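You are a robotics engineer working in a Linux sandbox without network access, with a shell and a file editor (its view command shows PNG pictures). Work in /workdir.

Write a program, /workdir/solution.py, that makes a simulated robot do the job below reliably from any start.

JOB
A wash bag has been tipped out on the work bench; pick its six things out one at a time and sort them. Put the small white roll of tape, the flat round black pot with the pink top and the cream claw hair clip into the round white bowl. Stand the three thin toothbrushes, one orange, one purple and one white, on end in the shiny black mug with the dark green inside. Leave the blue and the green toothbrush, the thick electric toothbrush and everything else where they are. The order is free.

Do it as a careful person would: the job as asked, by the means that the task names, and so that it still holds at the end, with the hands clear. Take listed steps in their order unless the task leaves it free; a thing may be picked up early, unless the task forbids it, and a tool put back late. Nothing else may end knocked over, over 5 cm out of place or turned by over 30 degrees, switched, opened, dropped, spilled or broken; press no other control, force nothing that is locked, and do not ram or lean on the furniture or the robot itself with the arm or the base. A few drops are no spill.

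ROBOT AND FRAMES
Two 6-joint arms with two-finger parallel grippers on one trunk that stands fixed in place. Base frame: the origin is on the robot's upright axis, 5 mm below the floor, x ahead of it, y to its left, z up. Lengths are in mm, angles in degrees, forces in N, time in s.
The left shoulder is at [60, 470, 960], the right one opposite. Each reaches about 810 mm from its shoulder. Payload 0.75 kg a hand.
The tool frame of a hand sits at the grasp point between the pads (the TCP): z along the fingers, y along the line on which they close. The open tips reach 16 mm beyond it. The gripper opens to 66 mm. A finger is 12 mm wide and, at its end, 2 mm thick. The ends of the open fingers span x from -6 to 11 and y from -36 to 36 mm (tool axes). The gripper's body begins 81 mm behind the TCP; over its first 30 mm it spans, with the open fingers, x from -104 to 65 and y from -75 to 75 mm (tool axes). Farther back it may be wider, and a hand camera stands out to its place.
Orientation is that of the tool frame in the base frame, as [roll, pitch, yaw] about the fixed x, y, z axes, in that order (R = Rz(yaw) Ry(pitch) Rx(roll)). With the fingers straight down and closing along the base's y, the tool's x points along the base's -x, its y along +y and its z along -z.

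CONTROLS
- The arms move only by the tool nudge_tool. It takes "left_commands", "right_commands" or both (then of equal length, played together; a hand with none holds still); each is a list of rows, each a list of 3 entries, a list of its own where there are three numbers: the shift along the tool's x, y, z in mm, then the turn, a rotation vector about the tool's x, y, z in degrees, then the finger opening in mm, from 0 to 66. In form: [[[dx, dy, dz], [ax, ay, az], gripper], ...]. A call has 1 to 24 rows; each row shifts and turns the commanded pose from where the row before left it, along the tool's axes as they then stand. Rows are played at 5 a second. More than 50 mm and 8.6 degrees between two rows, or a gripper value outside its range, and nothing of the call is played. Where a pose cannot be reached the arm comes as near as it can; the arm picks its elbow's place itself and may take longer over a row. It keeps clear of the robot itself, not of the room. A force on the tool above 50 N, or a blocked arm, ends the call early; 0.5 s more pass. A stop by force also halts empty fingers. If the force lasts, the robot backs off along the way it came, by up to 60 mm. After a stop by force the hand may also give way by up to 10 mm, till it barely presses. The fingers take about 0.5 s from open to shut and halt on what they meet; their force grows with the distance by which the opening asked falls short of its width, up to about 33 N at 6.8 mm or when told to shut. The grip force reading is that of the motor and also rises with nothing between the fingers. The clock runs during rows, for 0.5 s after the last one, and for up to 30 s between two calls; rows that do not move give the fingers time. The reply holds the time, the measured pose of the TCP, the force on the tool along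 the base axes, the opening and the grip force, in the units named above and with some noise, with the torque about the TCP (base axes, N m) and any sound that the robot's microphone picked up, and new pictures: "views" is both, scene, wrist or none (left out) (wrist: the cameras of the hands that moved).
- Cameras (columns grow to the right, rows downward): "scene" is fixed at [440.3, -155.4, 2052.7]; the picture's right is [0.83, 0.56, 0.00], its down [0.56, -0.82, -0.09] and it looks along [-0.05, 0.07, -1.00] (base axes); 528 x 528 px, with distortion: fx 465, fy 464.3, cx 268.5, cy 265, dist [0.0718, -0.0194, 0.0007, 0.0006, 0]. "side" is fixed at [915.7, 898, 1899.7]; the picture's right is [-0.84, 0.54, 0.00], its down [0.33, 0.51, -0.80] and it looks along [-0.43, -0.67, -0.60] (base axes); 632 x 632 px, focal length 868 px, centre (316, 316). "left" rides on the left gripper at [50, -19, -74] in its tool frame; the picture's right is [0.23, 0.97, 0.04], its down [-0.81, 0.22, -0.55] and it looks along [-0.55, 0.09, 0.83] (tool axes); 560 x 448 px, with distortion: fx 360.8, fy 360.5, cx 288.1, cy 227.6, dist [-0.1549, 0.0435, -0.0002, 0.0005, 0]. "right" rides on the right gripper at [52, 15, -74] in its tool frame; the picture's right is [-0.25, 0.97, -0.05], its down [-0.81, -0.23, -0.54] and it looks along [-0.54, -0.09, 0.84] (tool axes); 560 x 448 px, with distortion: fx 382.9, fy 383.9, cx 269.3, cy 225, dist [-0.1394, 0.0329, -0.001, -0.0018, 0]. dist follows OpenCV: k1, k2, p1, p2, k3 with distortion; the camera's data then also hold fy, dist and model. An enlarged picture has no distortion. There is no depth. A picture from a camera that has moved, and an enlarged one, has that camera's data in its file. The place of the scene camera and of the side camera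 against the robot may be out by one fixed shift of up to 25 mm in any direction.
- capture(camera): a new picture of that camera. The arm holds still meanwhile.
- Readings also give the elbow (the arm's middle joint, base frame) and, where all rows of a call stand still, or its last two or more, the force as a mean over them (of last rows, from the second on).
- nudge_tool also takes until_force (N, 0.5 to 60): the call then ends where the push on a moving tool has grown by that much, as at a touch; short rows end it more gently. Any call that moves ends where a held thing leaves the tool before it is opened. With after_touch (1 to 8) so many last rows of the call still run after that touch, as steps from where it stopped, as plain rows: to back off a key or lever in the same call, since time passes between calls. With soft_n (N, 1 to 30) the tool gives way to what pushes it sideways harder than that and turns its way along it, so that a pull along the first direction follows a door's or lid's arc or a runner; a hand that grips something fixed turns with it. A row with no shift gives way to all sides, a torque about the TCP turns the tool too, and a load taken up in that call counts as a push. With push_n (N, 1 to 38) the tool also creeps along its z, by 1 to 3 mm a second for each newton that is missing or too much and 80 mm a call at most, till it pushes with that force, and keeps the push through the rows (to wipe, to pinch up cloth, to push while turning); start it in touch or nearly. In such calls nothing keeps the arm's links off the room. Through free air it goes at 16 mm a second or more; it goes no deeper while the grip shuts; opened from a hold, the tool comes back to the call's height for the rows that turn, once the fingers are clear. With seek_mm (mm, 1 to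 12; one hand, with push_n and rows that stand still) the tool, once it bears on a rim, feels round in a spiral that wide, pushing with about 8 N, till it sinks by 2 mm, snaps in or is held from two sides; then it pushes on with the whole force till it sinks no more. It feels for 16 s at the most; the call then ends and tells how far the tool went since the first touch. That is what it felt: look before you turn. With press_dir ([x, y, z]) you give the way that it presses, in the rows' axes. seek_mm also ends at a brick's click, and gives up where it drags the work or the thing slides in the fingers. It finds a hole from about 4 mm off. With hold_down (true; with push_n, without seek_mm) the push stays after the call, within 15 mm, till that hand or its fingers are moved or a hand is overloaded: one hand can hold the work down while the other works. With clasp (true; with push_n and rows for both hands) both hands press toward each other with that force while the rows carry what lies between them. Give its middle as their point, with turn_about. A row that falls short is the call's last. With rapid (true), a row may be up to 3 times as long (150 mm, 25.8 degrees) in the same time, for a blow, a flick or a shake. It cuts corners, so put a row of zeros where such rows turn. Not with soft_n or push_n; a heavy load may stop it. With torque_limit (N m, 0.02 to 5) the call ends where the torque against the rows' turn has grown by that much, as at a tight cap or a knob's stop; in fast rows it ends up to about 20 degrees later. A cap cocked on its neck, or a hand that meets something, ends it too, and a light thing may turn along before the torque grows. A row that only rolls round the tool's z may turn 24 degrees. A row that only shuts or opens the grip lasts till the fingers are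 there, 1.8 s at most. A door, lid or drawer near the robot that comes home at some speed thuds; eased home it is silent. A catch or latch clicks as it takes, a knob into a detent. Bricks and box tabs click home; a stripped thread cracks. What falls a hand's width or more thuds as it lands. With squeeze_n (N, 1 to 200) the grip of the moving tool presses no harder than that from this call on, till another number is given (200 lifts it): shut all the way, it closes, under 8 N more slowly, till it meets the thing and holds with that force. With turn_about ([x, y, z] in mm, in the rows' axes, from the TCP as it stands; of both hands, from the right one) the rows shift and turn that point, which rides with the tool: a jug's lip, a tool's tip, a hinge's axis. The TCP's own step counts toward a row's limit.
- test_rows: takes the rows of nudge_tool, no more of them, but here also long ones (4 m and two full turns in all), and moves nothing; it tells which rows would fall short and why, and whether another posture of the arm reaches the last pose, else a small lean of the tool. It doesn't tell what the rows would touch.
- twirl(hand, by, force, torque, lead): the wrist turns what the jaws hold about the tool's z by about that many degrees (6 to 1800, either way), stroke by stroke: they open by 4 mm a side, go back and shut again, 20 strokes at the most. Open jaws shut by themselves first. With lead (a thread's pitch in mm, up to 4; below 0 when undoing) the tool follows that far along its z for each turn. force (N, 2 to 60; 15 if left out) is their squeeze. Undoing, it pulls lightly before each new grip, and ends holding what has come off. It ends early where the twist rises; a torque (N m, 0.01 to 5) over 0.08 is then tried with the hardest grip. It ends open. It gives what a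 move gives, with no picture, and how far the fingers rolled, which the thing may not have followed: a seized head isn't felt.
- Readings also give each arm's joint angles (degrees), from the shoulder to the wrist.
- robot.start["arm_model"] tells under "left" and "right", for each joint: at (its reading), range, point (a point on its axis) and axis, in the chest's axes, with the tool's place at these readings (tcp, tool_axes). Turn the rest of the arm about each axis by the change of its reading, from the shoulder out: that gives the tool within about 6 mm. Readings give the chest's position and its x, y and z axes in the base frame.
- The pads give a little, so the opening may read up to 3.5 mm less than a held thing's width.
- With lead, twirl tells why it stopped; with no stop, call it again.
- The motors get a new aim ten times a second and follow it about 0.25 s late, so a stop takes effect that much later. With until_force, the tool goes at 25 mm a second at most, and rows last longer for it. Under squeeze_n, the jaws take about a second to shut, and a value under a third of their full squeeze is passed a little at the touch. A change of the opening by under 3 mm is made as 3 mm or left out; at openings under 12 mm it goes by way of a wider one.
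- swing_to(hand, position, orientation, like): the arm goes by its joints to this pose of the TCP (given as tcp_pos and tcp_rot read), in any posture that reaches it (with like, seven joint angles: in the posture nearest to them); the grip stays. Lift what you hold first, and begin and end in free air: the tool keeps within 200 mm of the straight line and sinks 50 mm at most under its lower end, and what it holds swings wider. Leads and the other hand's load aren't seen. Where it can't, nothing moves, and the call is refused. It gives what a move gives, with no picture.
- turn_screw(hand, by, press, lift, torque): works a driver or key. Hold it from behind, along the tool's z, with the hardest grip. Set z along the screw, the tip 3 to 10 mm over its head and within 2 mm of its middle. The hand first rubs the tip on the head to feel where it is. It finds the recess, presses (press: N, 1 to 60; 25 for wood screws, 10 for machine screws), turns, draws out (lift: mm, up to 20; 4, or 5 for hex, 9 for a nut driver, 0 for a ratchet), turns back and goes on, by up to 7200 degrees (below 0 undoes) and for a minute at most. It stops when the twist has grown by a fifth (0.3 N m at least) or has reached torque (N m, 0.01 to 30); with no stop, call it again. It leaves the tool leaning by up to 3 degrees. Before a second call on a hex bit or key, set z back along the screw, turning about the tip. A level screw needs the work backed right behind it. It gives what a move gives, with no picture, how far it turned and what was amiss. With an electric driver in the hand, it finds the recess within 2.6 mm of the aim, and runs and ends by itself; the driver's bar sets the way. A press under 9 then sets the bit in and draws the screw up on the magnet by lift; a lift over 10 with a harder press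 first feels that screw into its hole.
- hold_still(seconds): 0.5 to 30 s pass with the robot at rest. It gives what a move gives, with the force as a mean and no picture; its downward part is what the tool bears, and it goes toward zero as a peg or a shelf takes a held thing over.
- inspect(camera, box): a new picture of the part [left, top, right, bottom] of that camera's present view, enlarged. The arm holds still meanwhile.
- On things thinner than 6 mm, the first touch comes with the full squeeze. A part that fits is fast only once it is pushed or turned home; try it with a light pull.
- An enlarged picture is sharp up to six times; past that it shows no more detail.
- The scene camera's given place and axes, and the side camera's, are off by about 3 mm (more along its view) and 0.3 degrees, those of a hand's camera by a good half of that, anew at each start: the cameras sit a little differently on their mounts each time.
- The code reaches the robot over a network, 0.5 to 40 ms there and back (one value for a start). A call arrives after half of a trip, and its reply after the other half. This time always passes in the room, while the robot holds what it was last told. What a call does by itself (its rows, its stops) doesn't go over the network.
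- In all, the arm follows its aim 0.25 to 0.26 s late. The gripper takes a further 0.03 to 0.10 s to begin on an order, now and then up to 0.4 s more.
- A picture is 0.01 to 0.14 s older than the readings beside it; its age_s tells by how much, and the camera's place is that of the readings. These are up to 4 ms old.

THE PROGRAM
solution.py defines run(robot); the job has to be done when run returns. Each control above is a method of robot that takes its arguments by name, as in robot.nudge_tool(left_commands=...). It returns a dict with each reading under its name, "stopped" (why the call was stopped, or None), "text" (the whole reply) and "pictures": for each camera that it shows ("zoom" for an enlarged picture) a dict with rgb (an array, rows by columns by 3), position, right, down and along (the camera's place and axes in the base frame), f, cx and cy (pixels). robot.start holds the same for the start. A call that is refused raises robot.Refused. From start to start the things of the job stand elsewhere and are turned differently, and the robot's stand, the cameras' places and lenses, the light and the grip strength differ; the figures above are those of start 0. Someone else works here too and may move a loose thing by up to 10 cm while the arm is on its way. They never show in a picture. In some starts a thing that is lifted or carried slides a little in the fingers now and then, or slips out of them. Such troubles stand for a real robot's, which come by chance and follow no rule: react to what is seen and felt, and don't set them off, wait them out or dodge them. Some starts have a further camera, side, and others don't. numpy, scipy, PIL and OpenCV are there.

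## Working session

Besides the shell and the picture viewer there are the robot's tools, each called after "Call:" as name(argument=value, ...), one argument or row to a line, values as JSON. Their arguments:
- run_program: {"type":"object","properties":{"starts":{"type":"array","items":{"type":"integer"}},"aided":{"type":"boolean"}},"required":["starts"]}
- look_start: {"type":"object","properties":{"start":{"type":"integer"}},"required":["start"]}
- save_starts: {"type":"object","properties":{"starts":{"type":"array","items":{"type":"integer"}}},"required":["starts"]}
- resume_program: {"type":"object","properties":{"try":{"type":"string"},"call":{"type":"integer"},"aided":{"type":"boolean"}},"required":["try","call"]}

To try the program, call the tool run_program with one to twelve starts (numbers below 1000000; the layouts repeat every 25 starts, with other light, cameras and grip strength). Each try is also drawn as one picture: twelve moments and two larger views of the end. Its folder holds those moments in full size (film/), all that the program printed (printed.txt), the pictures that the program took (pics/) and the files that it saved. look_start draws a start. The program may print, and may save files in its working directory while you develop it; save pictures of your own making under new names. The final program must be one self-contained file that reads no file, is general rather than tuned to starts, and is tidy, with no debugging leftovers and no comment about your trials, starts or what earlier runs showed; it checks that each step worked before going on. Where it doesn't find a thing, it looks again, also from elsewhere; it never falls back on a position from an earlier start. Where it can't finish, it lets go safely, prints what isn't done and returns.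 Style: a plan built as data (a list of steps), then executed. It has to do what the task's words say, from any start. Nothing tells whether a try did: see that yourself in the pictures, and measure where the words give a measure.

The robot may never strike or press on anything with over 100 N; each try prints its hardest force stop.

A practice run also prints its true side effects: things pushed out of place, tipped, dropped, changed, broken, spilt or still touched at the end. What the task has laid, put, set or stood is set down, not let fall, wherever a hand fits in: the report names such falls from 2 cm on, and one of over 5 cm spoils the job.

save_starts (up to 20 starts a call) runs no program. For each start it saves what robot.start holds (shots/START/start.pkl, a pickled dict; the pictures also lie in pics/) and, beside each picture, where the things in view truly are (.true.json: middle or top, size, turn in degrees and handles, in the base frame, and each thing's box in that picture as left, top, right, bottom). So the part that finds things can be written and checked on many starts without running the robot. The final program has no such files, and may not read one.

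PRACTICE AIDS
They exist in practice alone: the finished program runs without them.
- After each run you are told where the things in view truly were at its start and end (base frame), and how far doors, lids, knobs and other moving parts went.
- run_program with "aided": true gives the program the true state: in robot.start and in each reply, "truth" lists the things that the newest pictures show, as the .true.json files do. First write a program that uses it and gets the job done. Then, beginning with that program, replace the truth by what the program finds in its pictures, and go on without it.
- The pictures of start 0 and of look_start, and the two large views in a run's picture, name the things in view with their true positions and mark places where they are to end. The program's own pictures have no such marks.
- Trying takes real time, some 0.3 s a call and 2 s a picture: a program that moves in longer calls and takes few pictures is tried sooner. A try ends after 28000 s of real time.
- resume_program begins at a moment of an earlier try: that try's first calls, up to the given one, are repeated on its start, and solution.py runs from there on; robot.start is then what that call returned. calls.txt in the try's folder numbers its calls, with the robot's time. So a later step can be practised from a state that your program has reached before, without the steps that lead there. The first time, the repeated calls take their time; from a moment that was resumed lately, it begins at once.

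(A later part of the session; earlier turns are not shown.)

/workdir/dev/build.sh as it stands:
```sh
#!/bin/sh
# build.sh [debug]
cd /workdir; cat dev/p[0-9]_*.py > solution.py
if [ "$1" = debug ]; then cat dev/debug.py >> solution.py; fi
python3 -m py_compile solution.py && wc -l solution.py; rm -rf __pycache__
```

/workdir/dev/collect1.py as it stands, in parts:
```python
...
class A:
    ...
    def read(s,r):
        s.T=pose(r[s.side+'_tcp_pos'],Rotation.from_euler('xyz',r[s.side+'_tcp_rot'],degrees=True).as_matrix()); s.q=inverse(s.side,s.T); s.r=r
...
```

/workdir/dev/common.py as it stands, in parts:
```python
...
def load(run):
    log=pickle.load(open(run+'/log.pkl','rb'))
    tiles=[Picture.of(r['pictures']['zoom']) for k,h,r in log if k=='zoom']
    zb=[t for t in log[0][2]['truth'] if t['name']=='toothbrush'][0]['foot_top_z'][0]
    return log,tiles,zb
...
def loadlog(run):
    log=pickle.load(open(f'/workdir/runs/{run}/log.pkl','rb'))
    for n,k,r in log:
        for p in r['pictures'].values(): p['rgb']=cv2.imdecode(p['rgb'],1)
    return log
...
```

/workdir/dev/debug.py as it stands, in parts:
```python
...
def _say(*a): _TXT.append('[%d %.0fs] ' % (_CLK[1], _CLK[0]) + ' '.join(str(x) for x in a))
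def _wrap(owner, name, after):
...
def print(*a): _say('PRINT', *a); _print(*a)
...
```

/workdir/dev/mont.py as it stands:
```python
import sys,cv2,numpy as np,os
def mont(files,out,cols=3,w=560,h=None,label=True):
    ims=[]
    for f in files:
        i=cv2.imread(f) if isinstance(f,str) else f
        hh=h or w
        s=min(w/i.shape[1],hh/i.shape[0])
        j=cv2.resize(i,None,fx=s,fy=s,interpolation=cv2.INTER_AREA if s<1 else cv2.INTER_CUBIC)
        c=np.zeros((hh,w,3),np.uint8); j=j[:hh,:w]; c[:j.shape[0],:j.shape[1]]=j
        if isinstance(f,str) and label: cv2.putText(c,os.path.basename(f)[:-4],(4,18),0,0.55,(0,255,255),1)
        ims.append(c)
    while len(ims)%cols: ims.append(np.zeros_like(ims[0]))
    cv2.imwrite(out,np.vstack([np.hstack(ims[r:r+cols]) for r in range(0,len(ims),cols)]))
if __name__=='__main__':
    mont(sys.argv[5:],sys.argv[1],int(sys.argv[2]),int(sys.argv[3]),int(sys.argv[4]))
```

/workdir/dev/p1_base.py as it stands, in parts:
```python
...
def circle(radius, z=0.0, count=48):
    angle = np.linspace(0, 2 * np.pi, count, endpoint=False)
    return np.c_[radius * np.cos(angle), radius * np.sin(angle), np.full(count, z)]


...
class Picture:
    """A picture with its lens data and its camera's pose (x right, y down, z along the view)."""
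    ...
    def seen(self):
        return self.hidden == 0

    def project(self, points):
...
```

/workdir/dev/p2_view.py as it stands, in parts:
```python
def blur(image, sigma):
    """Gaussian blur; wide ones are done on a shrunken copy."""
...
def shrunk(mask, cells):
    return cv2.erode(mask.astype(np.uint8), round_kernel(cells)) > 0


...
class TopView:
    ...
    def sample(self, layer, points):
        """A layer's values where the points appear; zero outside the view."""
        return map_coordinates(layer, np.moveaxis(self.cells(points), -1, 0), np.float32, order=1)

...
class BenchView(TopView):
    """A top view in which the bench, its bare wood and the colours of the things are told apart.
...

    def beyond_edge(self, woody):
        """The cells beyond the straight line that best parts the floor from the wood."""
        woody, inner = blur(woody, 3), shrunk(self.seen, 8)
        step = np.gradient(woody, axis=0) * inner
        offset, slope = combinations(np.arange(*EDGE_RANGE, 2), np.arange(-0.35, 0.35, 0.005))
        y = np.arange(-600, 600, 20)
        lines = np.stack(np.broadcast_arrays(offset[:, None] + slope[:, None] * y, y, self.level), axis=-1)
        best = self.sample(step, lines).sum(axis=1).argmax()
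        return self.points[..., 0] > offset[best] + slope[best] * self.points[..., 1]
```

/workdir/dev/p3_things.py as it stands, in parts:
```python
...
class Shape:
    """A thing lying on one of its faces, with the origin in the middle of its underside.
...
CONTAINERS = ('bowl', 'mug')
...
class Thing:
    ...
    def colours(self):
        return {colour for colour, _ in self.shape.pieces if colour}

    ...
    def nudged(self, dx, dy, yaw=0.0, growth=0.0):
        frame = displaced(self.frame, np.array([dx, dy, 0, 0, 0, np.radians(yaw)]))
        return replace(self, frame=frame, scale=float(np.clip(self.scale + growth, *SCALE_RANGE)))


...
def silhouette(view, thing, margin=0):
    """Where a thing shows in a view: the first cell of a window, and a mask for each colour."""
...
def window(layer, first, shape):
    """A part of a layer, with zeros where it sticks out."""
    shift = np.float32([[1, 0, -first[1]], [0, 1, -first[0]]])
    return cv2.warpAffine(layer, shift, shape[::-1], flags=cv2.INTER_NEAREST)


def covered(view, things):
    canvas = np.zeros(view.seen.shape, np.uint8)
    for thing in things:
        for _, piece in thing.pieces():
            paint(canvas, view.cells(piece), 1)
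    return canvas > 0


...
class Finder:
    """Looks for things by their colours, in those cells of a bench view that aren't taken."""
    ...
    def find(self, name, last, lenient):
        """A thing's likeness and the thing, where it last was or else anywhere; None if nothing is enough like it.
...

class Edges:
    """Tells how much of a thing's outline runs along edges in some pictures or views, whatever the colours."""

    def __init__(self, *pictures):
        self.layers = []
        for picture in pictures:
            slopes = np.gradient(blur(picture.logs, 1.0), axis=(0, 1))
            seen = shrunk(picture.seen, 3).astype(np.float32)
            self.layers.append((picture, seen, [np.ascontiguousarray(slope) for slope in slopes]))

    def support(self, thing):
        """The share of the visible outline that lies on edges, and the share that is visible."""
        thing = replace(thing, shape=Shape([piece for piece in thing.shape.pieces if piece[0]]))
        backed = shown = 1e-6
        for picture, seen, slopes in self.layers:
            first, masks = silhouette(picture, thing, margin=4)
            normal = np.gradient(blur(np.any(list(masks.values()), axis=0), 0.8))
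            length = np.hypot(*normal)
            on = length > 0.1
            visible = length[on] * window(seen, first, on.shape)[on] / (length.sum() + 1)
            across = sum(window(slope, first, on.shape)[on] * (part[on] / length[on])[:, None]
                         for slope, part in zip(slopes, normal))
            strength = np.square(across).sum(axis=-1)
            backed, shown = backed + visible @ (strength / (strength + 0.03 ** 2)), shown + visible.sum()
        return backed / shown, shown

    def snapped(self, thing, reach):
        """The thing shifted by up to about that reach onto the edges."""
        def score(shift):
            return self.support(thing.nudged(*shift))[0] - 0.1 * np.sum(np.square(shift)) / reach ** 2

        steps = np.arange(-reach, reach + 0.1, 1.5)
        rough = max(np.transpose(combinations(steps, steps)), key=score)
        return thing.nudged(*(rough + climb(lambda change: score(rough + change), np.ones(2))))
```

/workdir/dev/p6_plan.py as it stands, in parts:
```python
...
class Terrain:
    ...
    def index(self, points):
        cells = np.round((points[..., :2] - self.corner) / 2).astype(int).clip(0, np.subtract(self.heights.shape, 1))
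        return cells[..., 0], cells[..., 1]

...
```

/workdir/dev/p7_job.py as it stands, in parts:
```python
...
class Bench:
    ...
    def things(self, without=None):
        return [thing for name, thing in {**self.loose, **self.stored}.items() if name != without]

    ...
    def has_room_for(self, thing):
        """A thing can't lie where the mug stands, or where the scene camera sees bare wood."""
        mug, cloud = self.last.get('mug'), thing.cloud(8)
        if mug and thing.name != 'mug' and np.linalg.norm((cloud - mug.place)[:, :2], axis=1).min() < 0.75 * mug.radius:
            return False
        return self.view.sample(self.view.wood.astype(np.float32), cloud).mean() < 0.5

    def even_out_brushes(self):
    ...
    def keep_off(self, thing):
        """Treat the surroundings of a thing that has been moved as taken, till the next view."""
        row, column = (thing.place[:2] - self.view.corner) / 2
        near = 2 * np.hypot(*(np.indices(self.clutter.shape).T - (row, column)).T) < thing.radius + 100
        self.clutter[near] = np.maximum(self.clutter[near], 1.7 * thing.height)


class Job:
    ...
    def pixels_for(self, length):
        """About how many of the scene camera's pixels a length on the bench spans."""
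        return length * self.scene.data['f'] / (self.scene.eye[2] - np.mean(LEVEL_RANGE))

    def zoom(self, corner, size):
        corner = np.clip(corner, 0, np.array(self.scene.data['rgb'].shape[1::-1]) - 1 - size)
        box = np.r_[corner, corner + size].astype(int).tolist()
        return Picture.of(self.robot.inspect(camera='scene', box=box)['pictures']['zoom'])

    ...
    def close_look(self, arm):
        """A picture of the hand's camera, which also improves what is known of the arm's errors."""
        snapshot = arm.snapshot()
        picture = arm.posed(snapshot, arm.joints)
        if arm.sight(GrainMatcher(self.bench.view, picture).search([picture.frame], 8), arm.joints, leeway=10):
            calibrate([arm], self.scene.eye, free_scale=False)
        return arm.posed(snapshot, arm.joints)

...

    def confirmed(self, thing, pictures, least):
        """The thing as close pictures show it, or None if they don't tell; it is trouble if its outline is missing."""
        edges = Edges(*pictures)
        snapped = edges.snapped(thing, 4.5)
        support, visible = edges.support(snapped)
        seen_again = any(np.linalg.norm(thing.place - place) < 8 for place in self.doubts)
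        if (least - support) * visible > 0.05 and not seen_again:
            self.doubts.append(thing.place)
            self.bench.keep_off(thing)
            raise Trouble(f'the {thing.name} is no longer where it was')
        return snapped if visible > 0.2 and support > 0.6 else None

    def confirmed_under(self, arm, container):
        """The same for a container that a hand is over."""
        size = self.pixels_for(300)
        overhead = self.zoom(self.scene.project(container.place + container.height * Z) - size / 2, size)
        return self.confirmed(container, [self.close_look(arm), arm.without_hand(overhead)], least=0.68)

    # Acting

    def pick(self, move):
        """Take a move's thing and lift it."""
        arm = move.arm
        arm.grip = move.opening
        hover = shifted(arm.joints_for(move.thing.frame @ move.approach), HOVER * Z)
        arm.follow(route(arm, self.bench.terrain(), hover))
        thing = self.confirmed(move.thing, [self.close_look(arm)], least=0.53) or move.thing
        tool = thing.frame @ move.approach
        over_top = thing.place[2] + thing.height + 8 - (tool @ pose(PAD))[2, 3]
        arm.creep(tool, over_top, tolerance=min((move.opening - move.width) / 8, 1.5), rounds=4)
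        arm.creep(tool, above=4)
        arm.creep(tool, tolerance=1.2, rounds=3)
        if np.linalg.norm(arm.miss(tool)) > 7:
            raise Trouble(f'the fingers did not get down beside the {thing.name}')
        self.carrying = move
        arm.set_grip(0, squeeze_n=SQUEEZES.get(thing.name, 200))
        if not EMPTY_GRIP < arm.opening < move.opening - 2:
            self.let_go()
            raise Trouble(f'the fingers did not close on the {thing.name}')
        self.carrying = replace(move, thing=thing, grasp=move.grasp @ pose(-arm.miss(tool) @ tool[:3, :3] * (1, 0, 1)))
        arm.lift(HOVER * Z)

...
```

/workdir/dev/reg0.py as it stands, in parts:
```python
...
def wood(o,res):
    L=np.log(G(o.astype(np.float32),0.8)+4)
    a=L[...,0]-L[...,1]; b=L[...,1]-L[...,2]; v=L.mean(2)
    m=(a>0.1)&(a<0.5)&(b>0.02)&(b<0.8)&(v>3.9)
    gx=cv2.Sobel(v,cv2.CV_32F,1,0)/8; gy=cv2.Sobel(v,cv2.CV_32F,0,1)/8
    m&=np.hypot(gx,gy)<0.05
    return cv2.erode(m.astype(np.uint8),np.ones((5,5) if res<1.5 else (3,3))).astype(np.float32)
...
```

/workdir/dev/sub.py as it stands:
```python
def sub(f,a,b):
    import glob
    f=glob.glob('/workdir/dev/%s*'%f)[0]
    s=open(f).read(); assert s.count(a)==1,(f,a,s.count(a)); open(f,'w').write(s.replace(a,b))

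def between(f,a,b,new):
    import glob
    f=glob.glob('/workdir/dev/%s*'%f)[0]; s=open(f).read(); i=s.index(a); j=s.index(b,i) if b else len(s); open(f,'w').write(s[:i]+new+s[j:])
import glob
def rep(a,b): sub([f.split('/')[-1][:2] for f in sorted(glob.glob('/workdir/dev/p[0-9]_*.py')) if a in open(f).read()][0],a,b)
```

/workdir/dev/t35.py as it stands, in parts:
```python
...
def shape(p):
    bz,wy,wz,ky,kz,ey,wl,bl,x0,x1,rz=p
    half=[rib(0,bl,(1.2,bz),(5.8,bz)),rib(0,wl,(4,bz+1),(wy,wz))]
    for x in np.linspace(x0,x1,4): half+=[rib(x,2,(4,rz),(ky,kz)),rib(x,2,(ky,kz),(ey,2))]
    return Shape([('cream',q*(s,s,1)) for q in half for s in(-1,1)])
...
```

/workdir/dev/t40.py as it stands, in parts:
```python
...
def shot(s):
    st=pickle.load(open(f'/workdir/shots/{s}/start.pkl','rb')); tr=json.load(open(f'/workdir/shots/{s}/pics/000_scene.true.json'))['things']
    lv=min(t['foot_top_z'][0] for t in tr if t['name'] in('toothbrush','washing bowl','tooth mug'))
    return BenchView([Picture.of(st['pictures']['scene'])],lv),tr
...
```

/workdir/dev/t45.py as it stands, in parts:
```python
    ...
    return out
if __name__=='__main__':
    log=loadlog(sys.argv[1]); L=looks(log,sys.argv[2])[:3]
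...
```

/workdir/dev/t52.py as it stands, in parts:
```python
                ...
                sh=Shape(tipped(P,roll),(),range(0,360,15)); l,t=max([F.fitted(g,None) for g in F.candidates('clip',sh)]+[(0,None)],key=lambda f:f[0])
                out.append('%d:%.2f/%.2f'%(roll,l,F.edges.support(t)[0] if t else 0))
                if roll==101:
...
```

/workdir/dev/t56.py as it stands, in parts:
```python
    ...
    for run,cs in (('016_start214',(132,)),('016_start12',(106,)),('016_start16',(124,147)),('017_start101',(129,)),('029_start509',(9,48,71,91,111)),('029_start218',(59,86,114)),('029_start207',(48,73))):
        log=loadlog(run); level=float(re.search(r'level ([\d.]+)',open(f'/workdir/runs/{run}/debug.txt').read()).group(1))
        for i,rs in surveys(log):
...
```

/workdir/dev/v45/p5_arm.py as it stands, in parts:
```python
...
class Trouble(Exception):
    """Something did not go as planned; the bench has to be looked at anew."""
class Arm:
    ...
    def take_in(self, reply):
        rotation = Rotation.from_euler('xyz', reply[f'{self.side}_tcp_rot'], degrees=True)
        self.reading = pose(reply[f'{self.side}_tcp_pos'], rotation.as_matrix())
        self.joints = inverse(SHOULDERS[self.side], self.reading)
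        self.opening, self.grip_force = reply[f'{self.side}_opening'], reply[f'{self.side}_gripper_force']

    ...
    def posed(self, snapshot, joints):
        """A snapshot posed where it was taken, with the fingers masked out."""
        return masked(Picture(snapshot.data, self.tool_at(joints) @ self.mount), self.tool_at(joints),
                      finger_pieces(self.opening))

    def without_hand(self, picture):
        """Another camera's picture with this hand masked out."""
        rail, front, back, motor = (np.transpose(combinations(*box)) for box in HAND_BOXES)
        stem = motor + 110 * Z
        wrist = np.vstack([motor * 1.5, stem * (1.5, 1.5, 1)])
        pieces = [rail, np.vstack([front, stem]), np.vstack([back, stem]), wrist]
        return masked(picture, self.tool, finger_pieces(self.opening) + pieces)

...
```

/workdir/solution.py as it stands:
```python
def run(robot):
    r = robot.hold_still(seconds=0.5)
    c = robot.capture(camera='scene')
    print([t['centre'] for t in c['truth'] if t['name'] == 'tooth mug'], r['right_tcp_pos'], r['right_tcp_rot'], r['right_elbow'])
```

Call:
resume_program(
  try="031_start621",
  call=169,
  aided=true,
)

```text
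start 621: the program ran to its end; ended at 254 s after 2 calls; force stops 0; side effects: none; picture: runs/036_start621/film.png
truly, at the start (base frame, mm): tape roll middle [466.0, -37.0, 912.0], turned 92.0 degrees; washing bowl middle [383.0, 155.0, 927.0], turned -82.0 degrees; gel pot middle [333.0, -34.0, 904.0], turned 19.0 degrees; hair clip middle [366.0, -210.0, 915.0], turned 146.0 degrees; toothbrush middle [513.0, -64.0, 902.0], turned 88.0 degrees; tooth mug middle [521.0, -298.0, 946.0], turned 80.0 degrees; toothbrush middle [479.0, -52.0, 902.0], turned 88.0 degrees; toothbrush middle [443.0, -66.0, 902.0], turned 94.0 degrees; cleaning cloth middle [403.0, 538.0, 897.0], its own corners [[502.0, 474.0, 897.0], [469.0, 632.0, 897.0], [310.0, 602.0, 897.0], [343.0, 443.0, 898.0]], 100% lying open; fifth hair clip jaw middle [377.0, -199.0, 915.0], turned to -0.0 degrees (shut 0.0, open 45.0); folded glasses middle [443.0, 723.0, 915.0], turned -98.0 degrees; comb middle [575.0, 339.0, 896.0], turned -116.0 degrees; water jug middle [653.0, 559.0, 957.0], turned 85.0 degrees; scarf ring middle [596.0, 671.0, 902.0], turned 92.0 degrees; battery drawer middle [473.0, 572.0, 757.0], slid to 0.0 (shut 0.0, open 340.0)
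truly, at the end (base frame, mm): tape roll middle [358.0, 153.0, 907.0], turned -57.0 degrees; washing bowl middle [383.0, 154.0, 927.0], turned -82.0 degrees; gel pot middle [404.0, 147.0, 916.0], turned 49.0 degrees; hair clip middle [351.0, 143.0, 938.0], turned 53.0 degrees; toothbrush middle [513.0, -64.0, 902.0], turned 88.0 degrees; tooth mug middle [438.0, -274.0, 946.0], turned 88.0 degrees; toothbrush middle [479.0, -52.0, 902.0], turned 88.0 degrees; toothbrush middle [433.0, -253.0, 976.0], turned 113.0 degrees; cleaning cloth middle [403.0, 538.0, 897.0], its own corners [[502.0, 474.0, 897.0], [469.0, 632.0, 897.0], [310.0, 602.0, 897.0], [343.0, 443.0, 898.0]], 100% lying open; folded glasses middle [443.0, 723.0, 915.0], turned -98.0 degrees; second monday morning lid middle [393.0, -782.0, 916.0], turned to -0.0 degrees (shut 0.0, open 115.0); second tuesday morning lid middle [396.0, -811.0, 916.0], turned to -0.0 degrees (shut 0.0, open 115.0); second wednesday morning lid middle [398.0, -839.0, 916.0], turned to -0.0 degrees (shut 0.0, open 115.0); second thursday morning lid middle [401.0, -868.0, 916.0], turned to -0.0 degrees (shut 0.0, open 115.0); tablet middle [579.0, -510.0, 901.0], turned -79.0 degrees; tablet middle [585.0, -540.0, 901.0], turned -79.0 degrees
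truly, parts that move: fifth hair clip jaw turns from 0 (shut) to 45 (open) degrees: -0 at the start, -0 to -0 on the way, -0 at the end; battery drawer slides from 0 (shut) to 340 (open) mm: 0 at the start, 0 to 0 on the way, 0 at the end; battery tester slider slides from 0 (shut) to 14 (open) mm: -0 at the start, -0 to -0 on the way, -0 at the end; dental drawer slides from 0 (shut) to 340 (open) mm: 0 at the start, 0 to 0 on the way, 0 at the end; pill crusher lever turns from -75 (shut) to 0 (open) degrees: -75 at the start, -75 to -75 on the way, -75 at the end; second monday morning lid turns from 0 (shut) to 115 (open) degrees: -0 at the start, -0 to -0 on the way, -0 at the end; second tuesday morning lid turns from 0 (shut) to 115 (open) degrees: -0 at the start, -0 to -0 on the way, -0 at the end; second wednesday morning lid turns from 0 (shut) to 115 (open) degrees: -0 at the start, -0 to -0 on the way, -0 at the end
[[438.0, -274.0, 946.0]] [248.6, -559.8, 1151.1] [178.8, 1.1, 155.3] [-10.9, -435.1, 1255.0]
```

```bash
cd /workdir; awk '{printf "%s:%s%s ", $1,$2,substr($4,1,1)}' runs/031_start621/calls.txt | cut -d' ' -f199-283
```

```text
199:285.4i 200:285.4i 201:293.2n 202:293.9n 203:295.3n 204:296.2n 205:296.9n 206:297.6n 207:298.8n 208:300.5n 209:305.9n 210:306.0i 211:306.7n 212:308.1n 213:309.0n 214:310.1n 215:311.2n 216:312.0n 217:312.7n 218:313.8n 219:315.8n 220:319.0n 221:319.0i 222:319.0i 223:319.1i 224:319.1i 225:319.1i 226:319.1i 227:319.1i 228:319.2i 229:329.7n 230:330.4n 231:331.9n 232:332.7n 233:333.4n 234:334.1n 235:334.9n 236:335.6n 237:336.7n 238:338.7n 239:344.1n 240:347.6n 241:348.6n 242:349.5n 243:350.2n 244:350.9n 245:352.1n 246:354.3n 247:357.9n 248:357.9i 249:357.9i 250:358.0i 251:358.0i 252:358.0i 253:358.0i 254:358.1i 255:358.1i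 256:365.2n 257:365.9n 258:367.3n 259:368.0n 260:368.8n 261:369.9n 262:371.6n 263:377.1n 264:379.6n 265:379.6i 266:380.4n 267:381.4n 268:382.5n 269:383.6n 270:384.8n 271:385.5n 272:386.2n 273:387.4n 274:389.5n 275:394.3n 276:394.3i 277:394.4i 278:394.4i 279:394.4i 280:394.4i 281:394.4i 282:394.5i 283:394.5i
```

Call:
resume_program(
  try="031_start621",
  call=283,
  aided=true,
)

```text
start 621: the program ran to its end; ended at 396 s after 2 calls; force stops 0; side effects: none; picture: runs/037_start621/film.png
truly, at the start (base frame, mm): tape roll middle [466.0, -37.0, 912.0], turned 92.0 degrees; washing bowl middle [383.0, 155.0, 927.0], turned -82.0 degrees; gel pot middle [333.0, -34.0, 904.0], turned 19.0 degrees; hair clip middle [366.0, -210.0, 915.0], turned 146.0 degrees; toothbrush middle [513.0, -64.0, 902.0], turned 88.0 degrees; tooth mug middle [521.0, -298.0, 946.0], turned 80.0 degrees; toothbrush middle [479.0, -52.0, 902.0], turned 88.0 degrees; toothbrush middle [443.0, -66.0, 902.0], turned 94.0 degrees; cleaning cloth middle [403.0, 538.0, 897.0], its own corners [[502.0, 474.0, 897.0], [469.0, 632.0, 897.0], [310.0, 602.0, 897.0], [343.0, 443.0, 898.0]], 100% lying open; fifth hair clip jaw middle [377.0, -199.0, 915.0], turned to -0.0 degrees (shut 0.0, open 45.0); folded glasses middle [443.0, 723.0, 915.0], turned -98.0 degrees; comb middle [575.0, 339.0, 896.0], turned -116.0 degrees; water jug middle [653.0, 559.0, 957.0], turned 85.0 degrees; scarf ring middle [596.0, 671.0, 902.0], turned 92.0 degrees; battery drawer middle [473.0, 572.0, 757.0], slid to 0.0 (shut 0.0, open 340.0)
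truly, at the end (base frame, mm): tape roll middle [358.0, 153.0, 907.0], turned -57.0 degrees; washing bowl middle [383.0, 154.0, 927.0], turned -82.0 degrees; gel pot middle [404.0, 147.0, 916.0], turned 49.0 degrees; hair clip middle [351.0, 143.0, 938.0], turned 53.0 degrees; toothbrush middle [445.0, -250.0, 981.0], turned 108.0 degrees; tooth mug middle [438.0, -274.0, 946.0], turned 88.0 degrees; toothbrush middle [422.0, -259.0, 980.0], turned 113.0 degrees; toothbrush middle [435.0, -253.0, 976.0], turned 114.0 degrees; cleaning cloth middle [403.0, 538.0, 897.0], its own corners [[502.0, 474.0, 897.0], [469.0, 632.0, 897.0], [310.0, 602.0, 897.0], [343.0, 443.0, 898.0]], 100% lying open; folded glasses middle [443.0, 723.0, 915.0], turned -98.0 degrees; second monday morning lid middle [393.0, -782.0, 916.0], turned to -0.0 degrees (shut 0.0, open 115.0); second tuesday morning lid middle [396.0, -811.0, 916.0], turned to -0.0 degrees (shut 0.0, open 115.0); second wednesday morning lid middle [398.0, -839.0, 916.0], turned to -0.0 degrees (shut 0.0, open 115.0); second thursday morning lid middle [401.0, -868.0, 916.0], turned to -0.0 degrees (shut 0.0, open 115.0); tablet middle [579.0, -510.0, 901.0], turned -79.0 degrees; tablet middle [585.0, -540.0, 901.0], turned -79.0 degrees
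truly, parts that move: fifth hair clip jaw turns from 0 (shut) to 45 (open) degrees: -0 at the start, -0 to -0 on the way, -0 at the end; battery drawer slides from 0 (shut) to 340 (open) mm: 0 at the start, 0 to 0 on the way, 0 at the end; second monday morning lid turns from 0 (shut) to 115 (open) degrees: -0 at the start, -0 to -0 on the way, -0 at the end; second tuesday morning lid turns from 0 (shut) to 115 (open) degrees: -0 at the start, -0 to -0 on the way, -0 at the end; second wednesday morning lid turns from 0 (shut) to 115 (open) degrees: -0 at the start, -0 to -0 on the way, -0 at the end; second thursday morning lid turns from 0 (shut) to 115 (open) degrees: -0 at the start, -0 to -0 on the way, -0 at the end; battery tester slider slides from 0 (shut) to 14 (open) mm: -0 at the start, -0 to -0 on the way, -0 at the end; dental drawer slides from 0 (shut) to 340 (open) mm: 0 at the start, 0 to 0 on the way, 0 at the end
[[438.0, -274.0, 946.0]] [246.9, -559.4, 1148.6] [178.5, 0.3, 155.3] [-9.9, -434.1, 1255.0]
```

```bash
cd /workdir && sh dev/build.sh && mkdir -p dev/v46 && cp dev/p[0-9]_*.py dev/v46/; cat dev/t22.py; ls dev/*.py | tr '\n' ' '; grep -h "snapped mug\|snapped bowl" runs/0{18,23,24,26,30,32}*/debug.txt | sed 's/.*snapped \([a-z]*\) \[.*\] /\1 /' | sort -k2 -n | head -30
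```

```text
1551 solution.py
# t22.py RUN call [RUN call..]: bench view with logged things at a survey
exec(open('/workdir/dev/common.py').read())
def mk(d): return Thing(d[0],SHAPES[d[0]][d[1]],d[2],d[3])
ims=[]; a=sys.argv[1:]
for run,c in zip(a[::2],a[1::2]):
    log=loadlog(run); i,rs=min(surveys(log),key=lambda s:abs(s[0]-int(c)))
    r=[r for n,k,r in log[i-1:] if 'things' in r][0]
    v=BenchView([Picture.of(r['pictures']['zoom']) for r in rs],r['level']); im=bgr(v)
    for x in map(mk,r['things']):
        cs,_=cv2.findContours(covered(v,[x]).astype(np.uint8),0,1); cv2.drawContours(im,cs,-1,(0,255,0),1)
    ims.append(im[90:470,200:1000])
cv2.imwrite('/tmp/a.png',np.vstack(ims))
dev/an.py dev/collect1.py dev/common.py dev/debug.py dev/exp_base.py dev/firsts.py dev/inject.py dev/inject2.py dev/kin0.py dev/mkmounts.py dev/mkstates.py dev/mont.py dev/mv.py dev/p1_base.py dev/p2_view.py dev/p3_things.py dev/p4_calib.py dev/p5_arm.py dev/p6_plan.py dev/p7_job.py dev/pics.py dev/raw.py dev/reg0.py dev/st.py dev/sub.py dev/t1.py dev/t10.py dev/t11.py dev/t12.py dev/t13.py dev/t14.py dev/t15.py dev/t16.py dev/t17.py dev/t18.py dev/t19.py dev/t2.py dev/t20.py dev/t21.py dev/t22.py dev/t23.py dev/t3.py dev/t30.py dev/t31.py dev/t32.py dev/t33.py dev/t34.py dev/t35.py dev/t36.py dev/t37.py dev/t38.py dev/t39.py dev/t4.py dev/t40.py dev/t41.py dev/t42.py dev/t43.py dev/t44.py dev/t45.py dev/t46.py dev/t47.py dev/t48.py dev/t49.py dev/t5.py dev/t50.py dev/t51.py dev/t52.py dev/t53.py dev/t54.py dev/t55.py dev/t56.py dev/t57.py dev/t58.py dev/t6.py dev/t7.py dev/t8.py dev/t9.py mug 0.57 vis 1.33 was 0.54
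bowl 0.62 vis 0.81 was 0.59
bowl 0.67 vis 0.79 was 0.66
bowl 0.68 vis 1.03 was 0.68
bowl 0.68 vis 1.05 was 0.67
bowl 0.69 vis 0.75 was 0.59
bowl 0.70 vis 1.06 was 0.68
mug 0.70 vis 0.05 was 0.58
bowl 0.71 vis 0.44 was 0.70
bowl 0.71 vis 0.84 was 0.69
bowl 0.71 vis 0.85 was 0.65
bowl 0.72 vis 0.78 was 0.71
bowl 0.73 vis 0.77 was 0.71
bowl 0.73 vis 0.80 was 0.72
bowl 0.73 vis 0.81 was 0.72
bowl 0.73 vis 1.05 was 0.72
bowl 0.74 vis 1.05 was 0.67
bowl 0.74 vis 1.10 was 0.74
bowl 0.75 vis 0.89 was 0.74
bowl 0.75 vis 1.02 was 0.74
bowl 0.77 vis 0.73 was 0.77
bowl 0.77 vis 0.95 was 0.76
bowl 0.77 vis 0.98 was 0.76
bowl 0.77 vis 0.99 was 0.74
bowl 0.77 vis 1.02 was 0.70
bowl 0.77 vis 1.09 was 0.62
bowl 0.77 vis 1.13 was 0.64
bowl 0.78 vis 0.55 was 0.78
bowl 0.78 vis 1.17 was 0.77
bowl 0.78 vis 1.19 was 0.78
```

```bash
cd /workdir && cat > dev/t59.py <<'E'
# container checks: per-picture edge support (hand / overhead), at the true place and at shifted places
exec(open('/workdir/dev/common.py').read())
def mk(d): return Thing(d[0],SHAPES[d[0]][d[1]],d[2],d[3])
class A(Arm):
    def __init__(s,st,r): s._t=st['tool']; s.mount=st['mount']; s.opening=r[st['side']+'_opening']; s.joints=None
    def tool_at(s,j): return s._t
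def checks(run):
    log=loadlog(run); things=None
    for i,(n,k,r) in enumerate(log):
        if 'things' in r: things={d[0]:mk(d) for d in r['things']}
        if n=='inspect' and log[i-1][0]!='inspect' and i+1<len(log) and 'state' in log[i+1][2] and log[i+1][2]['state']['load']:
            r2=log[i+1][2]; st=r2['state']; arm=A(st,r2)
            c=things['mug' if 'brush' in st['load'][0][0] else 'bowl']
            yield i,c,arm.posed(Picture.of(r2['pictures'][st['side']]),None),arm.without_hand(Picture.of(r['pictures']['zoom'])),arm,st
def draw(p,c):
    im=p.data['rgb'][...,::-1].copy(); im[p.hidden>0]//=2
    c=replace(c,shape=Shape([q for q in c.shape.pieces if q[0]]))
    cs,_=cv2.findContours(covered(p,[c]).astype(np.uint8),0,1); cv2.drawContours(im,cs,-1,(0,255,0),1)
    return cv2.resize(im,(int(im.shape[1]*360/im.shape[0]),360),interpolation=cv2.INTER_AREA)
if __name__=='__main__':
    rows=[];ims=[]
    for run in [f.split('/')[-2] for p in sys.argv[1:] for f in sorted(glob.glob(f'/workdir/runs/{p}*/log.pkl'))]:
        for i,c,hand,over,arm,st in checks(run):
            e=Edges(hand,over); s=e.snapped(c,4.5); b=e.support(s); h=Edges(hand).support(s); o=Edges(over).support(s)
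            rows.append((b[0],run,i,c.name,b,h,o,np.hstack([draw(hand,s),draw(over,s)])))
    rows.sort(key=lambda r:r[0]); print(len(rows))
    for r in rows[:16]: print(r[1:4],*['%.2f/%.2f'%x for x in r[4:7]])
    cv2.imwrite('/tmp/c.png',np.vstack([np.hstack([rows[2*j][-1],rows[2*j+1][-1]]) for j in range(2)]))
E
OMP_NUM_THREADS=1 python dev/t59.py 018 023 024 026 030 032
```

```text
206
('023_start31', 125, 'bowl') 0.56/0.80 0.34/0.45 0.86/0.35
('032_start618', 181, 'mug') 0.57/1.33 0.30/0.73 0.89/0.60
('018_start318', 109, 'bowl') 0.65/0.79 0.60/0.34 0.69/0.45
('023_start31', 156, 'bowl') 0.65/0.85 0.55/0.50 0.78/0.36
('018_start300', 61, 'bowl') 0.66/1.16 0.45/0.66 0.94/0.49
('024_start1005', 74, 'bowl') 0.68/1.03 0.24/0.41 0.97/0.62
('023_start402', 104, 'bowl') 0.68/1.06 0.34/0.48 0.96/0.57
('023_start1012', 34, 'bowl') 0.69/1.06 0.38/0.48 0.94/0.58
('026_start1008', 66, 'bowl') 0.69/0.75 0.76/0.56 0.48/0.19
('032_start618', 174, 'mug') 0.70/0.05 1.00/0.00 0.70/0.05
('018_start318', 32, 'bowl') 0.70/0.44 0.43/0.22 0.98/0.22
('026_start1026', 108, 'bowl') 0.71/1.00 0.49/0.48 0.91/0.52
('023_start1020', 31, 'bowl') 0.71/0.84 0.33/0.34 0.97/0.50
('024_start1026', 35, 'bowl') 0.72/0.78 0.33/0.30 0.96/0.48
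('023_start31', 69, 'bowl') 0.72/1.05 0.61/0.49 0.82/0.57
('018_start309', 37, 'bowl') 0.73/0.81 0.34/0.32 0.98/0.49
```

View /tmp/c.png

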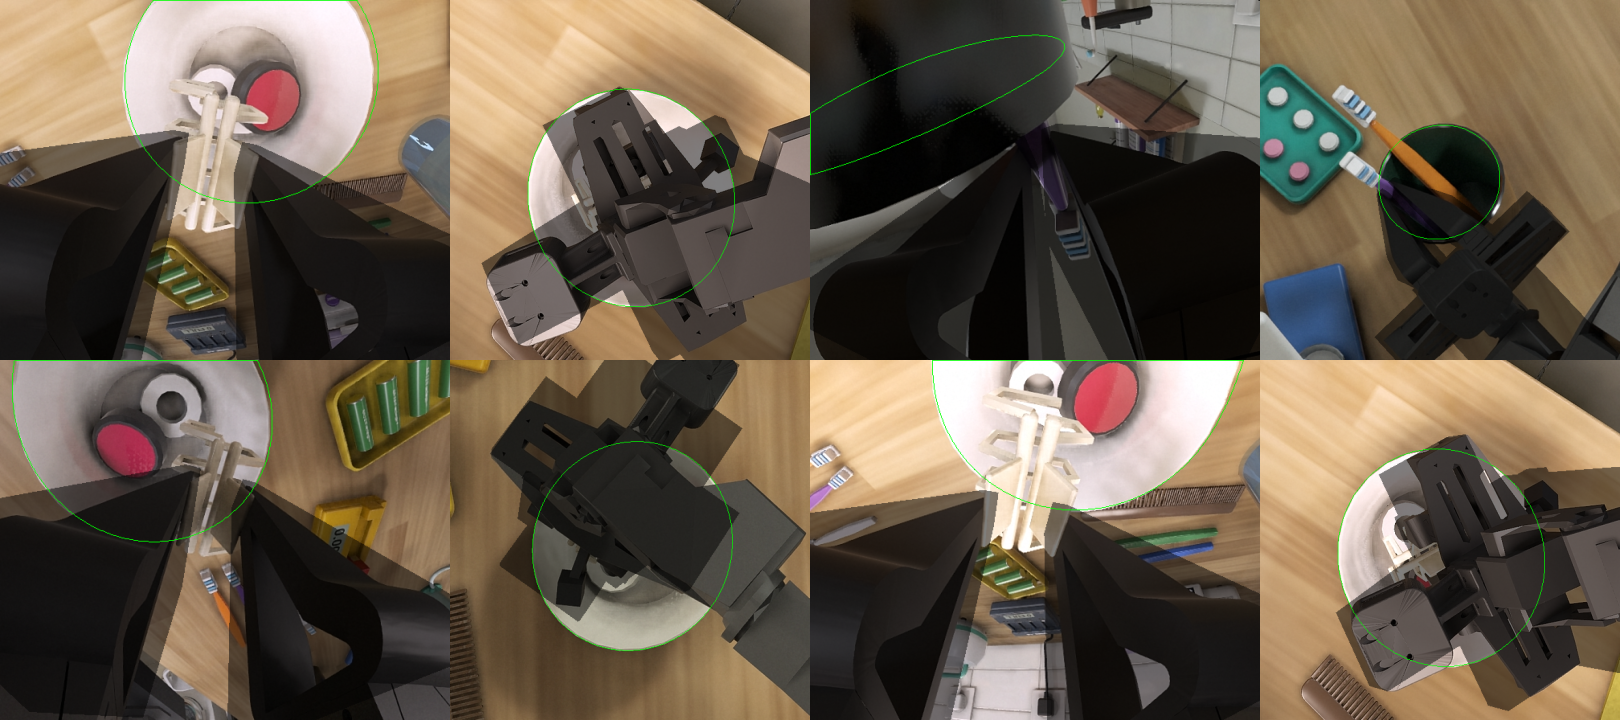

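```bash
cd /workdir && cat > dev/t60.py <<'E'
__name__='x'; exec(open('/workdir/dev/t59.py').read())
rng=np.random.default_rng(int(sys.argv[1])); out=[]
runs=[f.split('/')[-2] for p in ('018','023','024','026','030','032') for f in sorted(glob.glob(f'/workdir/runs/{p}*/log.pkl'))]
for run in runs[int(sys.argv[1])::2]:
    for i,c,hand,over,arm,st in checks(run):
        es=Edges(hand,over),Edges(hand),Edges(over)
        for d in (0,20,40,80):
            a=rng.uniform(0,6.3); t=c.nudged(d*np.cos(a),d*np.sin(a))
            out.append((run,i,c.name,d,[e.support(e.snapped(t,4.5)) for e in es]))
pickle.dump(out,open(f'/tmp/chk{sys.argv[1]}.pkl','wb'))
E
export OMP_NUM_THREADS=1; time (python dev/t60.py 0 & python dev/t60.py 1; wait)
cat > /tmp/e.py <<'E'
import pickle,numpy as np
o=sum((pickle.load(open(f'/tmp/chk{k}.pkl','rb')) for k in (0,1)),[])
def v(s,least): return 'alarm' if (least-s[0])*s[1]>0.05 else 'ok' if s[1]>0.2 and s[0]>0.6 else None
from collections import Counter
for nm in ('bowl','mug'):
  for d in (0,20,40,80):
    R=[r[4] for r in o if r[2]==nm and r[3]==d]
    print(nm,d,'pooled',dict(Counter(v(r[0],.68) for r in R)),'| over',dict(Counter(v(r[2],.68) for r in R)),'| seq',dict(Counter(v(r[2],.68) or v(r[1],.53) for r in R)))
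    O=np.array([r[2] for r in R]); k=O[:,1]>.1; print('     overhead support',np.percentile(O[k,0],[0,3,10,50,90,97,100]).round(2),'vis',np.percentile(O[:,1],[0,10,25,50]).round(2))
E
python /tmp/e.py
```

```text
bowl 0 pooled {'ok': 101, 'alarm': 1} | over {'ok': 101, None: 1} | seq {'ok': 102}
     overhead support [0.61 0.87 0.95 0.98 0.98 0.99 0.99] vis [0.13 0.34 0.46 0.55]
bowl 20 pooled {'alarm': 102} | over {'alarm': 102} | seq {'alarm': 102}
     overhead support [0.11 0.14 0.16 0.21 0.29 0.34 0.48] vis [0.2  0.33 0.45 0.54]
bowl 40 pooled {'alarm': 102} | over {'alarm': 101, None: 1} | seq {'alarm': 102}
     overhead support [0.05 0.11 0.13 0.19 0.32 0.37 0.41] vis [0.08 0.3  0.44 0.57]
bowl 80 pooled {'alarm': 102} | over {'alarm': 97, None: 5} | seq {'alarm': 102}
     overhead support [0.06 0.08 0.1  0.2  0.32 0.42 0.63] vis [0.   0.18 0.31 0.44]
mug 0 pooled {'ok': 101, None: 2, 'alarm': 1} | over {'ok': 101, None: 3} | seq {'ok': 101, None: 3}
     overhead support [0.8  0.85 0.88 0.92 0.98 0.98 0.99] vis [0.   0.37 0.69 0.93]
mug 20 pooled {'alarm': 91, None: 6, 'ok': 7} | over {'alarm': 91, None: 6, 'ok': 7} | seq {'alarm': 91, None: 6, 'ok': 7}
     overhead support [0.12 0.23 0.29 0.4  0.59 0.67 0.74] vis [0.   0.33 0.7  0.93]
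mug 40 pooled {'alarm': 100, 'ok': 3, None: 1} | over {'alarm': 97, 'ok': 3, None: 4} | seq {'alarm': 97, 'ok': 3, None: 4}
     overhead support [0.12 0.22 0.26 0.35 0.49 0.61 0.73] vis [0.   0.47 0.73 0.93]
mug 80 pooled {'alarm': 96, None: 8} | over {'alarm': 97, None: 7} | seq {'alarm': 97, None: 7}
     overhead support [0.06 0.11 0.15 0.23 0.37 0.43 0.45] vis [0.   0.22 0.63 0.93]
real	3m39.797s
user	6m57.894s
sys	0m1.106s
```

```bash
cd /workdir && cat dev/t40.py | head -30; cat > dev/t61.py <<'E'
# in which phase do the containers move? (aided debug logs)
exec(open('/workdir/dev/common.py').read())
n_put=0
for run in [f.split('/')[-2] for p in sys.argv[2:] for f in sorted(glob.glob(f'/workdir/runs/{p}*/log.pkl'))]:
    L=pickle.load(open(f'/workdir/runs/{run}/log.pkl','rb')); D=open(f'/workdir/runs/{run}/debug.txt').read().splitlines()
    ev=[(int(l[1:].split()[0]),l) for l in D if l.startswith('[')]
    last=None
    n_put+=sum('MOVE' in l and 'final' in l and ('brush' in l)==('mug' in sys.argv[1]) for l in D)
    for i,(n,k,r) in enumerate(L):
        t=[t for t in r.get('truth') or [] if t['name']==sys.argv[1]]
        if not t: continue
        m=np.array(t[0]['centre'])
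        if last is not None and np.linalg.norm(m-last)>1.2:
            mv=[l for c,l in ev if c<i and 'MOVE' in l][-1]; nx=[l for c,l in ev if c>=i and 'sight' not in l][0]
            print(run,i,m-last,'|',' '.join(nx.split()[2:])[:48],'|',' '.join(mv.split()[3:]).replace('toothbrush','')[:78])
        last=m
print(n_put)
E
OMP_NUM_THREADS=1 python dev/t61.py 'tooth mug' 023 024 026 030 032
```

```text
# t40.py [starts..] : Bench on the low-res start picture of each shot, against the truth
exec(open('/workdir/dev/common.py').read())
NAMES={'tape':'tape roll','bowl':'washing bowl','pot':'gel pot','clip':'hair clip','mug':'tooth mug'}
def shot(s):
    st=pickle.load(open(f'/workdir/shots/{s}/start.pkl','rb')); tr=json.load(open(f'/workdir/shots/{s}/pics/000_scene.true.json'))['things']
    lv=min(t['foot_top_z'][0] for t in tr if t['name'] in('toothbrush','washing bowl','tooth mug'))
    return BenchView([Picture.of(st['pictures']['scene'])],lv),tr
def check(B,tr,tol=30):
    out=[]
    for n in SHAPES:
        c=[t for t in tr if t['name']==NAMES.get(n,'toothbrush')]
        th=B.loose.get(n)
        if th is None: out.append(f'{n[:4]}:MISSING({len(c)})'); continue
        F=Finder(B.view,grown(covered(B.view,B.things(without=n)),1)); l=F.likeness(th)
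        d=min([np.hypot(*(th.place[:2]-t['centre'][:2])) for t in c]+[999])
        if d>tol or l<.7: out.append('%s:d%.0f l%.2f'%(n[:4],d,l))
    return out
if __name__=='__main__':
    for s in sys.argv[1:] or sorted(int(d.split('/')[-1]) for d in glob.glob('/workdir/shots/*')):
        v,tr=shot(s); o=check(Bench(v),tr)
        if o: print(s,*o,flush=True)
023_start1012 157 [-1. -1.  0.] | grip 25 -> 25.6 | orange  right final cost 0.2 1.8s grasp [20.5 0. 7.9] [-0.45, 0.0, -0.89] open
023_start1012 209 [-1. -1.  0.] | grip 25 -> 25.6 | purple  right final cost 1.5 0.6s grasp [20.5 0. 7.9] [-0.45, 0.0, -0.89] open
023_start1020 167 [-4. -5.  0.] | hook failed creep Traceback (most recent call la | white  right final cost 1.5 1.1s grasp [19.2 0. 7.3] [-0.31, 0.0, -0.95] open 
024_start1005 238 [-1.  0. -1.] | grip 26 -> 25.6 | purple  right final cost 1.4 0.8s grasp [21.2 0. 8.3] [-0.59, 0.0, -0.81] open
030_start1022 250 [  8. -16.   0.] | creep 10 miss [-0.1 1.5 1.6] turn [1.6 0.6 0.4] | white  right final cost 2.3 0.9s grasp [20.7 0. 6.1] [0.0, 0.0, -1.0] open 25 
030_start1022 251 [-1.  1.  0.] | creep 0 miss [ 0.2 1.1 -0.7] turn [1.7 0.4 0.9] | white  right final cost 2.3 0.9s grasp [20.7 0. 6.1] [0.0, 0.0, -1.0] open 25 
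030_start223 234 [ 2. -2.  0.] | creep 10 miss [ 2.5 -9.9 -11.9] turn [-2.3 1.5 - | purple  right final cost 2.4 0.9s grasp [32.1 0. 8.2] [-0.59, 0.0, -0.81] open
030_start223 235 [  6. -10.   0.] | grip 23 -> 22.6 | purple  right final cost 2.4 0.9s grasp [32.1 0. 8.2] [-0.59, 0.0, -0.81] open
83
```

```bash
cd /workdir && python - <<'E'
exec(open('dev/sub.py').read())
src=open('dev/p7_job.py').read()
a=src.index("    def confirmed(self, thing, pictures, least):"); b=src.index("    # Acting")
rep(src[a:b],'''    def doubt(self, thing):
        """It is trouble if a thing seems to be gone, unless it seemed so before and was found there again."""
        if not any(np.linalg.norm(thing.place - place) < 8 for place in self.doubts):
            self.doubts.append(thing.place)
            self.bench.keep_off(thing)
            raise Trouble(f'the {thing.name} is no longer where it was')

    def confirmed(self, thing, picture, least):
        """The thing as a close picture shows it, or None if that doesn't tell; in doubt if its outline is missing."""
        edges = Edges(picture)
        snapped = edges.snapped(thing, 4.5)
        support, visible = edges.support(snapped)
        if (least - support) * visible > 0.05:
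            self.doubt(thing)
        return snapped if visible > 0.2 and support > 0.6 else None

    def confirmed_under(self, arm, container):
        """The same for a container that a hand is over: from overhead, or else by the hand's camera."""
        size = self.pixels_for(300)
        overhead = self.zoom(self.scene.project(container.place + container.height * Z) - size / 2, size)
        close = self.close_look(arm)
        return self.confirmed(container, arm.without_hand(overhead), 0.8) or self.confirmed(container, close, 0.53)

    def check_containers(self):
        """A container is in doubt, and may stand in the arm's way, if bare wood shows where its mouth was."""
        overview = Picture.of(self.robot.capture(camera='scene')['pictures']['scene'])
        view = BenchView([overview], self.bench.view.level, self.bench.view.bench)
        for container in filter(None, map(self.bench.loose.get, CONTAINERS)):
            if view.bare(container.place + circle(container.radius - 4, container.height)) > 0.1:
                self.doubt(container)

''')
rep('''        thing = self.confirmed(move.thing, [self.close_look(arm)], least=0.53) or move.thing
''','''        self.check_containers()
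        thing = self.confirmed(move.thing, self.close_look(arm), 0.53) or move.thing
''')
rep('''        return self.view.sample(self.view.wood.astype(np.float32), cloud).mean() < 0.5
''','''        return self.view.bare(cloud) < 0.5
''')
rep('''    def beyond_edge(self, woody):''','''    def bare(self, points):
        """The share of some points that appear on bare wood."""
        return self.sample(self.wood.astype(np.float32), points).mean()

    def beyond_edge(self, woody):''')
src=open('dev/p3_things.py').read()
a=src.index("class Edges:"); b=src.index("    def snapped(")
rep(src[a:b],'''class Edges:
    """Tells how much of a thing's outline runs along edges in a picture or view, whatever the colours."""

    def __init__(self, picture):
        self.picture, self.seen = picture, shrunk(picture.seen, 3).astype(np.float32)
        self.slopes = [np.ascontiguousarray(slope) for slope in np.gradient(blur(picture.logs, 1.0), axis=(0, 1))]

    def support(self, thing):
        """The share of the visible outline that lies on edges, and the share that is visible."""
        thing = replace(thing, shape=Shape([piece for piece in thing.shape.pieces if piece[0]]))
        first, masks = silhouette(self.picture, thing, margin=4)
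        normal = np.gradient(blur(np.any(list(masks.values()), axis=0), 0.8))
        length = np.hypot(*normal)
        on = length > 0.1
        visible = length[on] * window(self.seen, first, on.shape)[on] / (length.sum() + 1)
        across = sum(window(slope, first, on.shape)[on] * (part[on] / length[on])[:, None]
                     for slope, part in zip(self.slopes, normal))
        strength = np.square(across).sum(axis=-1)
        return (visible @ (strength / (strength + 0.03 ** 2)) + 1e-6) / (visible.sum() + 1e-6), visible.sum()

''')
E
sh dev/build.sh; awk 'length>120' solution.py
cat > dev/t62.py <<'E'
__name__='x'; exec(open('/workdir/dev/t40.py').read())
rng=np.random.default_rng(0); out={}
for s in sorted(int(d.split('/')[-1]) for d in glob.glob('/workdir/shots/*')):
    v,tr=shot(s)
    for n in CONTAINERS:
        l,c=Finder(v,np.zeros(v.seen.shape,bool)).find(n,None,True)
        if c is None: print(s,n,'none'); continue
        for d in (0,4,12,20,40,80):
            a=rng.uniform(0,6.3); t=c.nudged(d*np.cos(a),d*np.sin(a))
            out.setdefault((n,d),[]).append(v.bare(t.place+circle(t.radius-4,t.height)))
for k,x in out.items(): print(k,' '.join('%.2f'%q for q in np.percentile(x,[0,5,50,95,100])),'alarms %.2f'%np.mean(np.array(x)>.1))
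E
OMP_NUM_THREADS=1 python dev/t62.py
```

```text
1563 solution.py
('bowl', 0) 0.00 0.00 0.00 0.00 0.07 alarms 0.00
('bowl', 4) 0.00 0.00 0.00 0.11 0.14 alarms 0.07
('bowl', 12) 0.00 0.13 0.31 0.39 0.41 alarms 0.96
('bowl', 20) 0.12 0.30 0.42 0.45 0.50 alarms 1.00
('bowl', 40) 0.00 0.27 0.52 0.54 0.56 alarms 0.99
('bowl', 80) 0.06 0.19 0.61 0.67 0.69 alarms 0.99
('mug', 0) 0.00 0.00 0.00 0.00 0.00 alarms 0.00
('mug', 4) 0.00 0.00 0.00 0.00 0.01 alarms 0.00
('mug', 12) 0.05 0.12 0.24 0.29 0.32 alarms 0.97
('mug', 20) 0.09 0.27 0.41 0.44 0.46 alarms 0.99
('mug', 40) 0.06 0.37 0.56 0.59 0.60 alarms 0.99
('mug', 80) 0.25 0.44 0.78 0.87 0.89 alarms 1.00
```

```bash
cd /workdir && sed -i 's/circle(container.radius - 4, container.height)/circle(container.radius - 6, container.height)/' dev/p7_job.py && cat >> dev/debug.py <<'E'
_wrap(BenchView, 'bare', lambda r, t, s, p: len(p) == 48 and r > 0 and _say('  bare %.2f' % r))
E
sh dev/build.sh debug && cat > dev/inject3.py <<'E'

# ---- TEST: the believed place of a container is wrong once (as if it had been moved)
_pick = Job.pick; _TODO = {'pot': ('bowl', (40, 70)), 'purple toothbrush': ('mug', (80, -45))}
def _pick2(s, move):
    if move.thing.name in _TODO:
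        n, d = _TODO.pop(move.thing.name); s.bench.loose[n] = s.bench.loose[n].nudged(*d); _say('INJECT', n)
    return _pick(s, move)
Job.pick = _pick2
E
cat dev/inject3.py >> solution.py
```

```text
1630 solution.py
```

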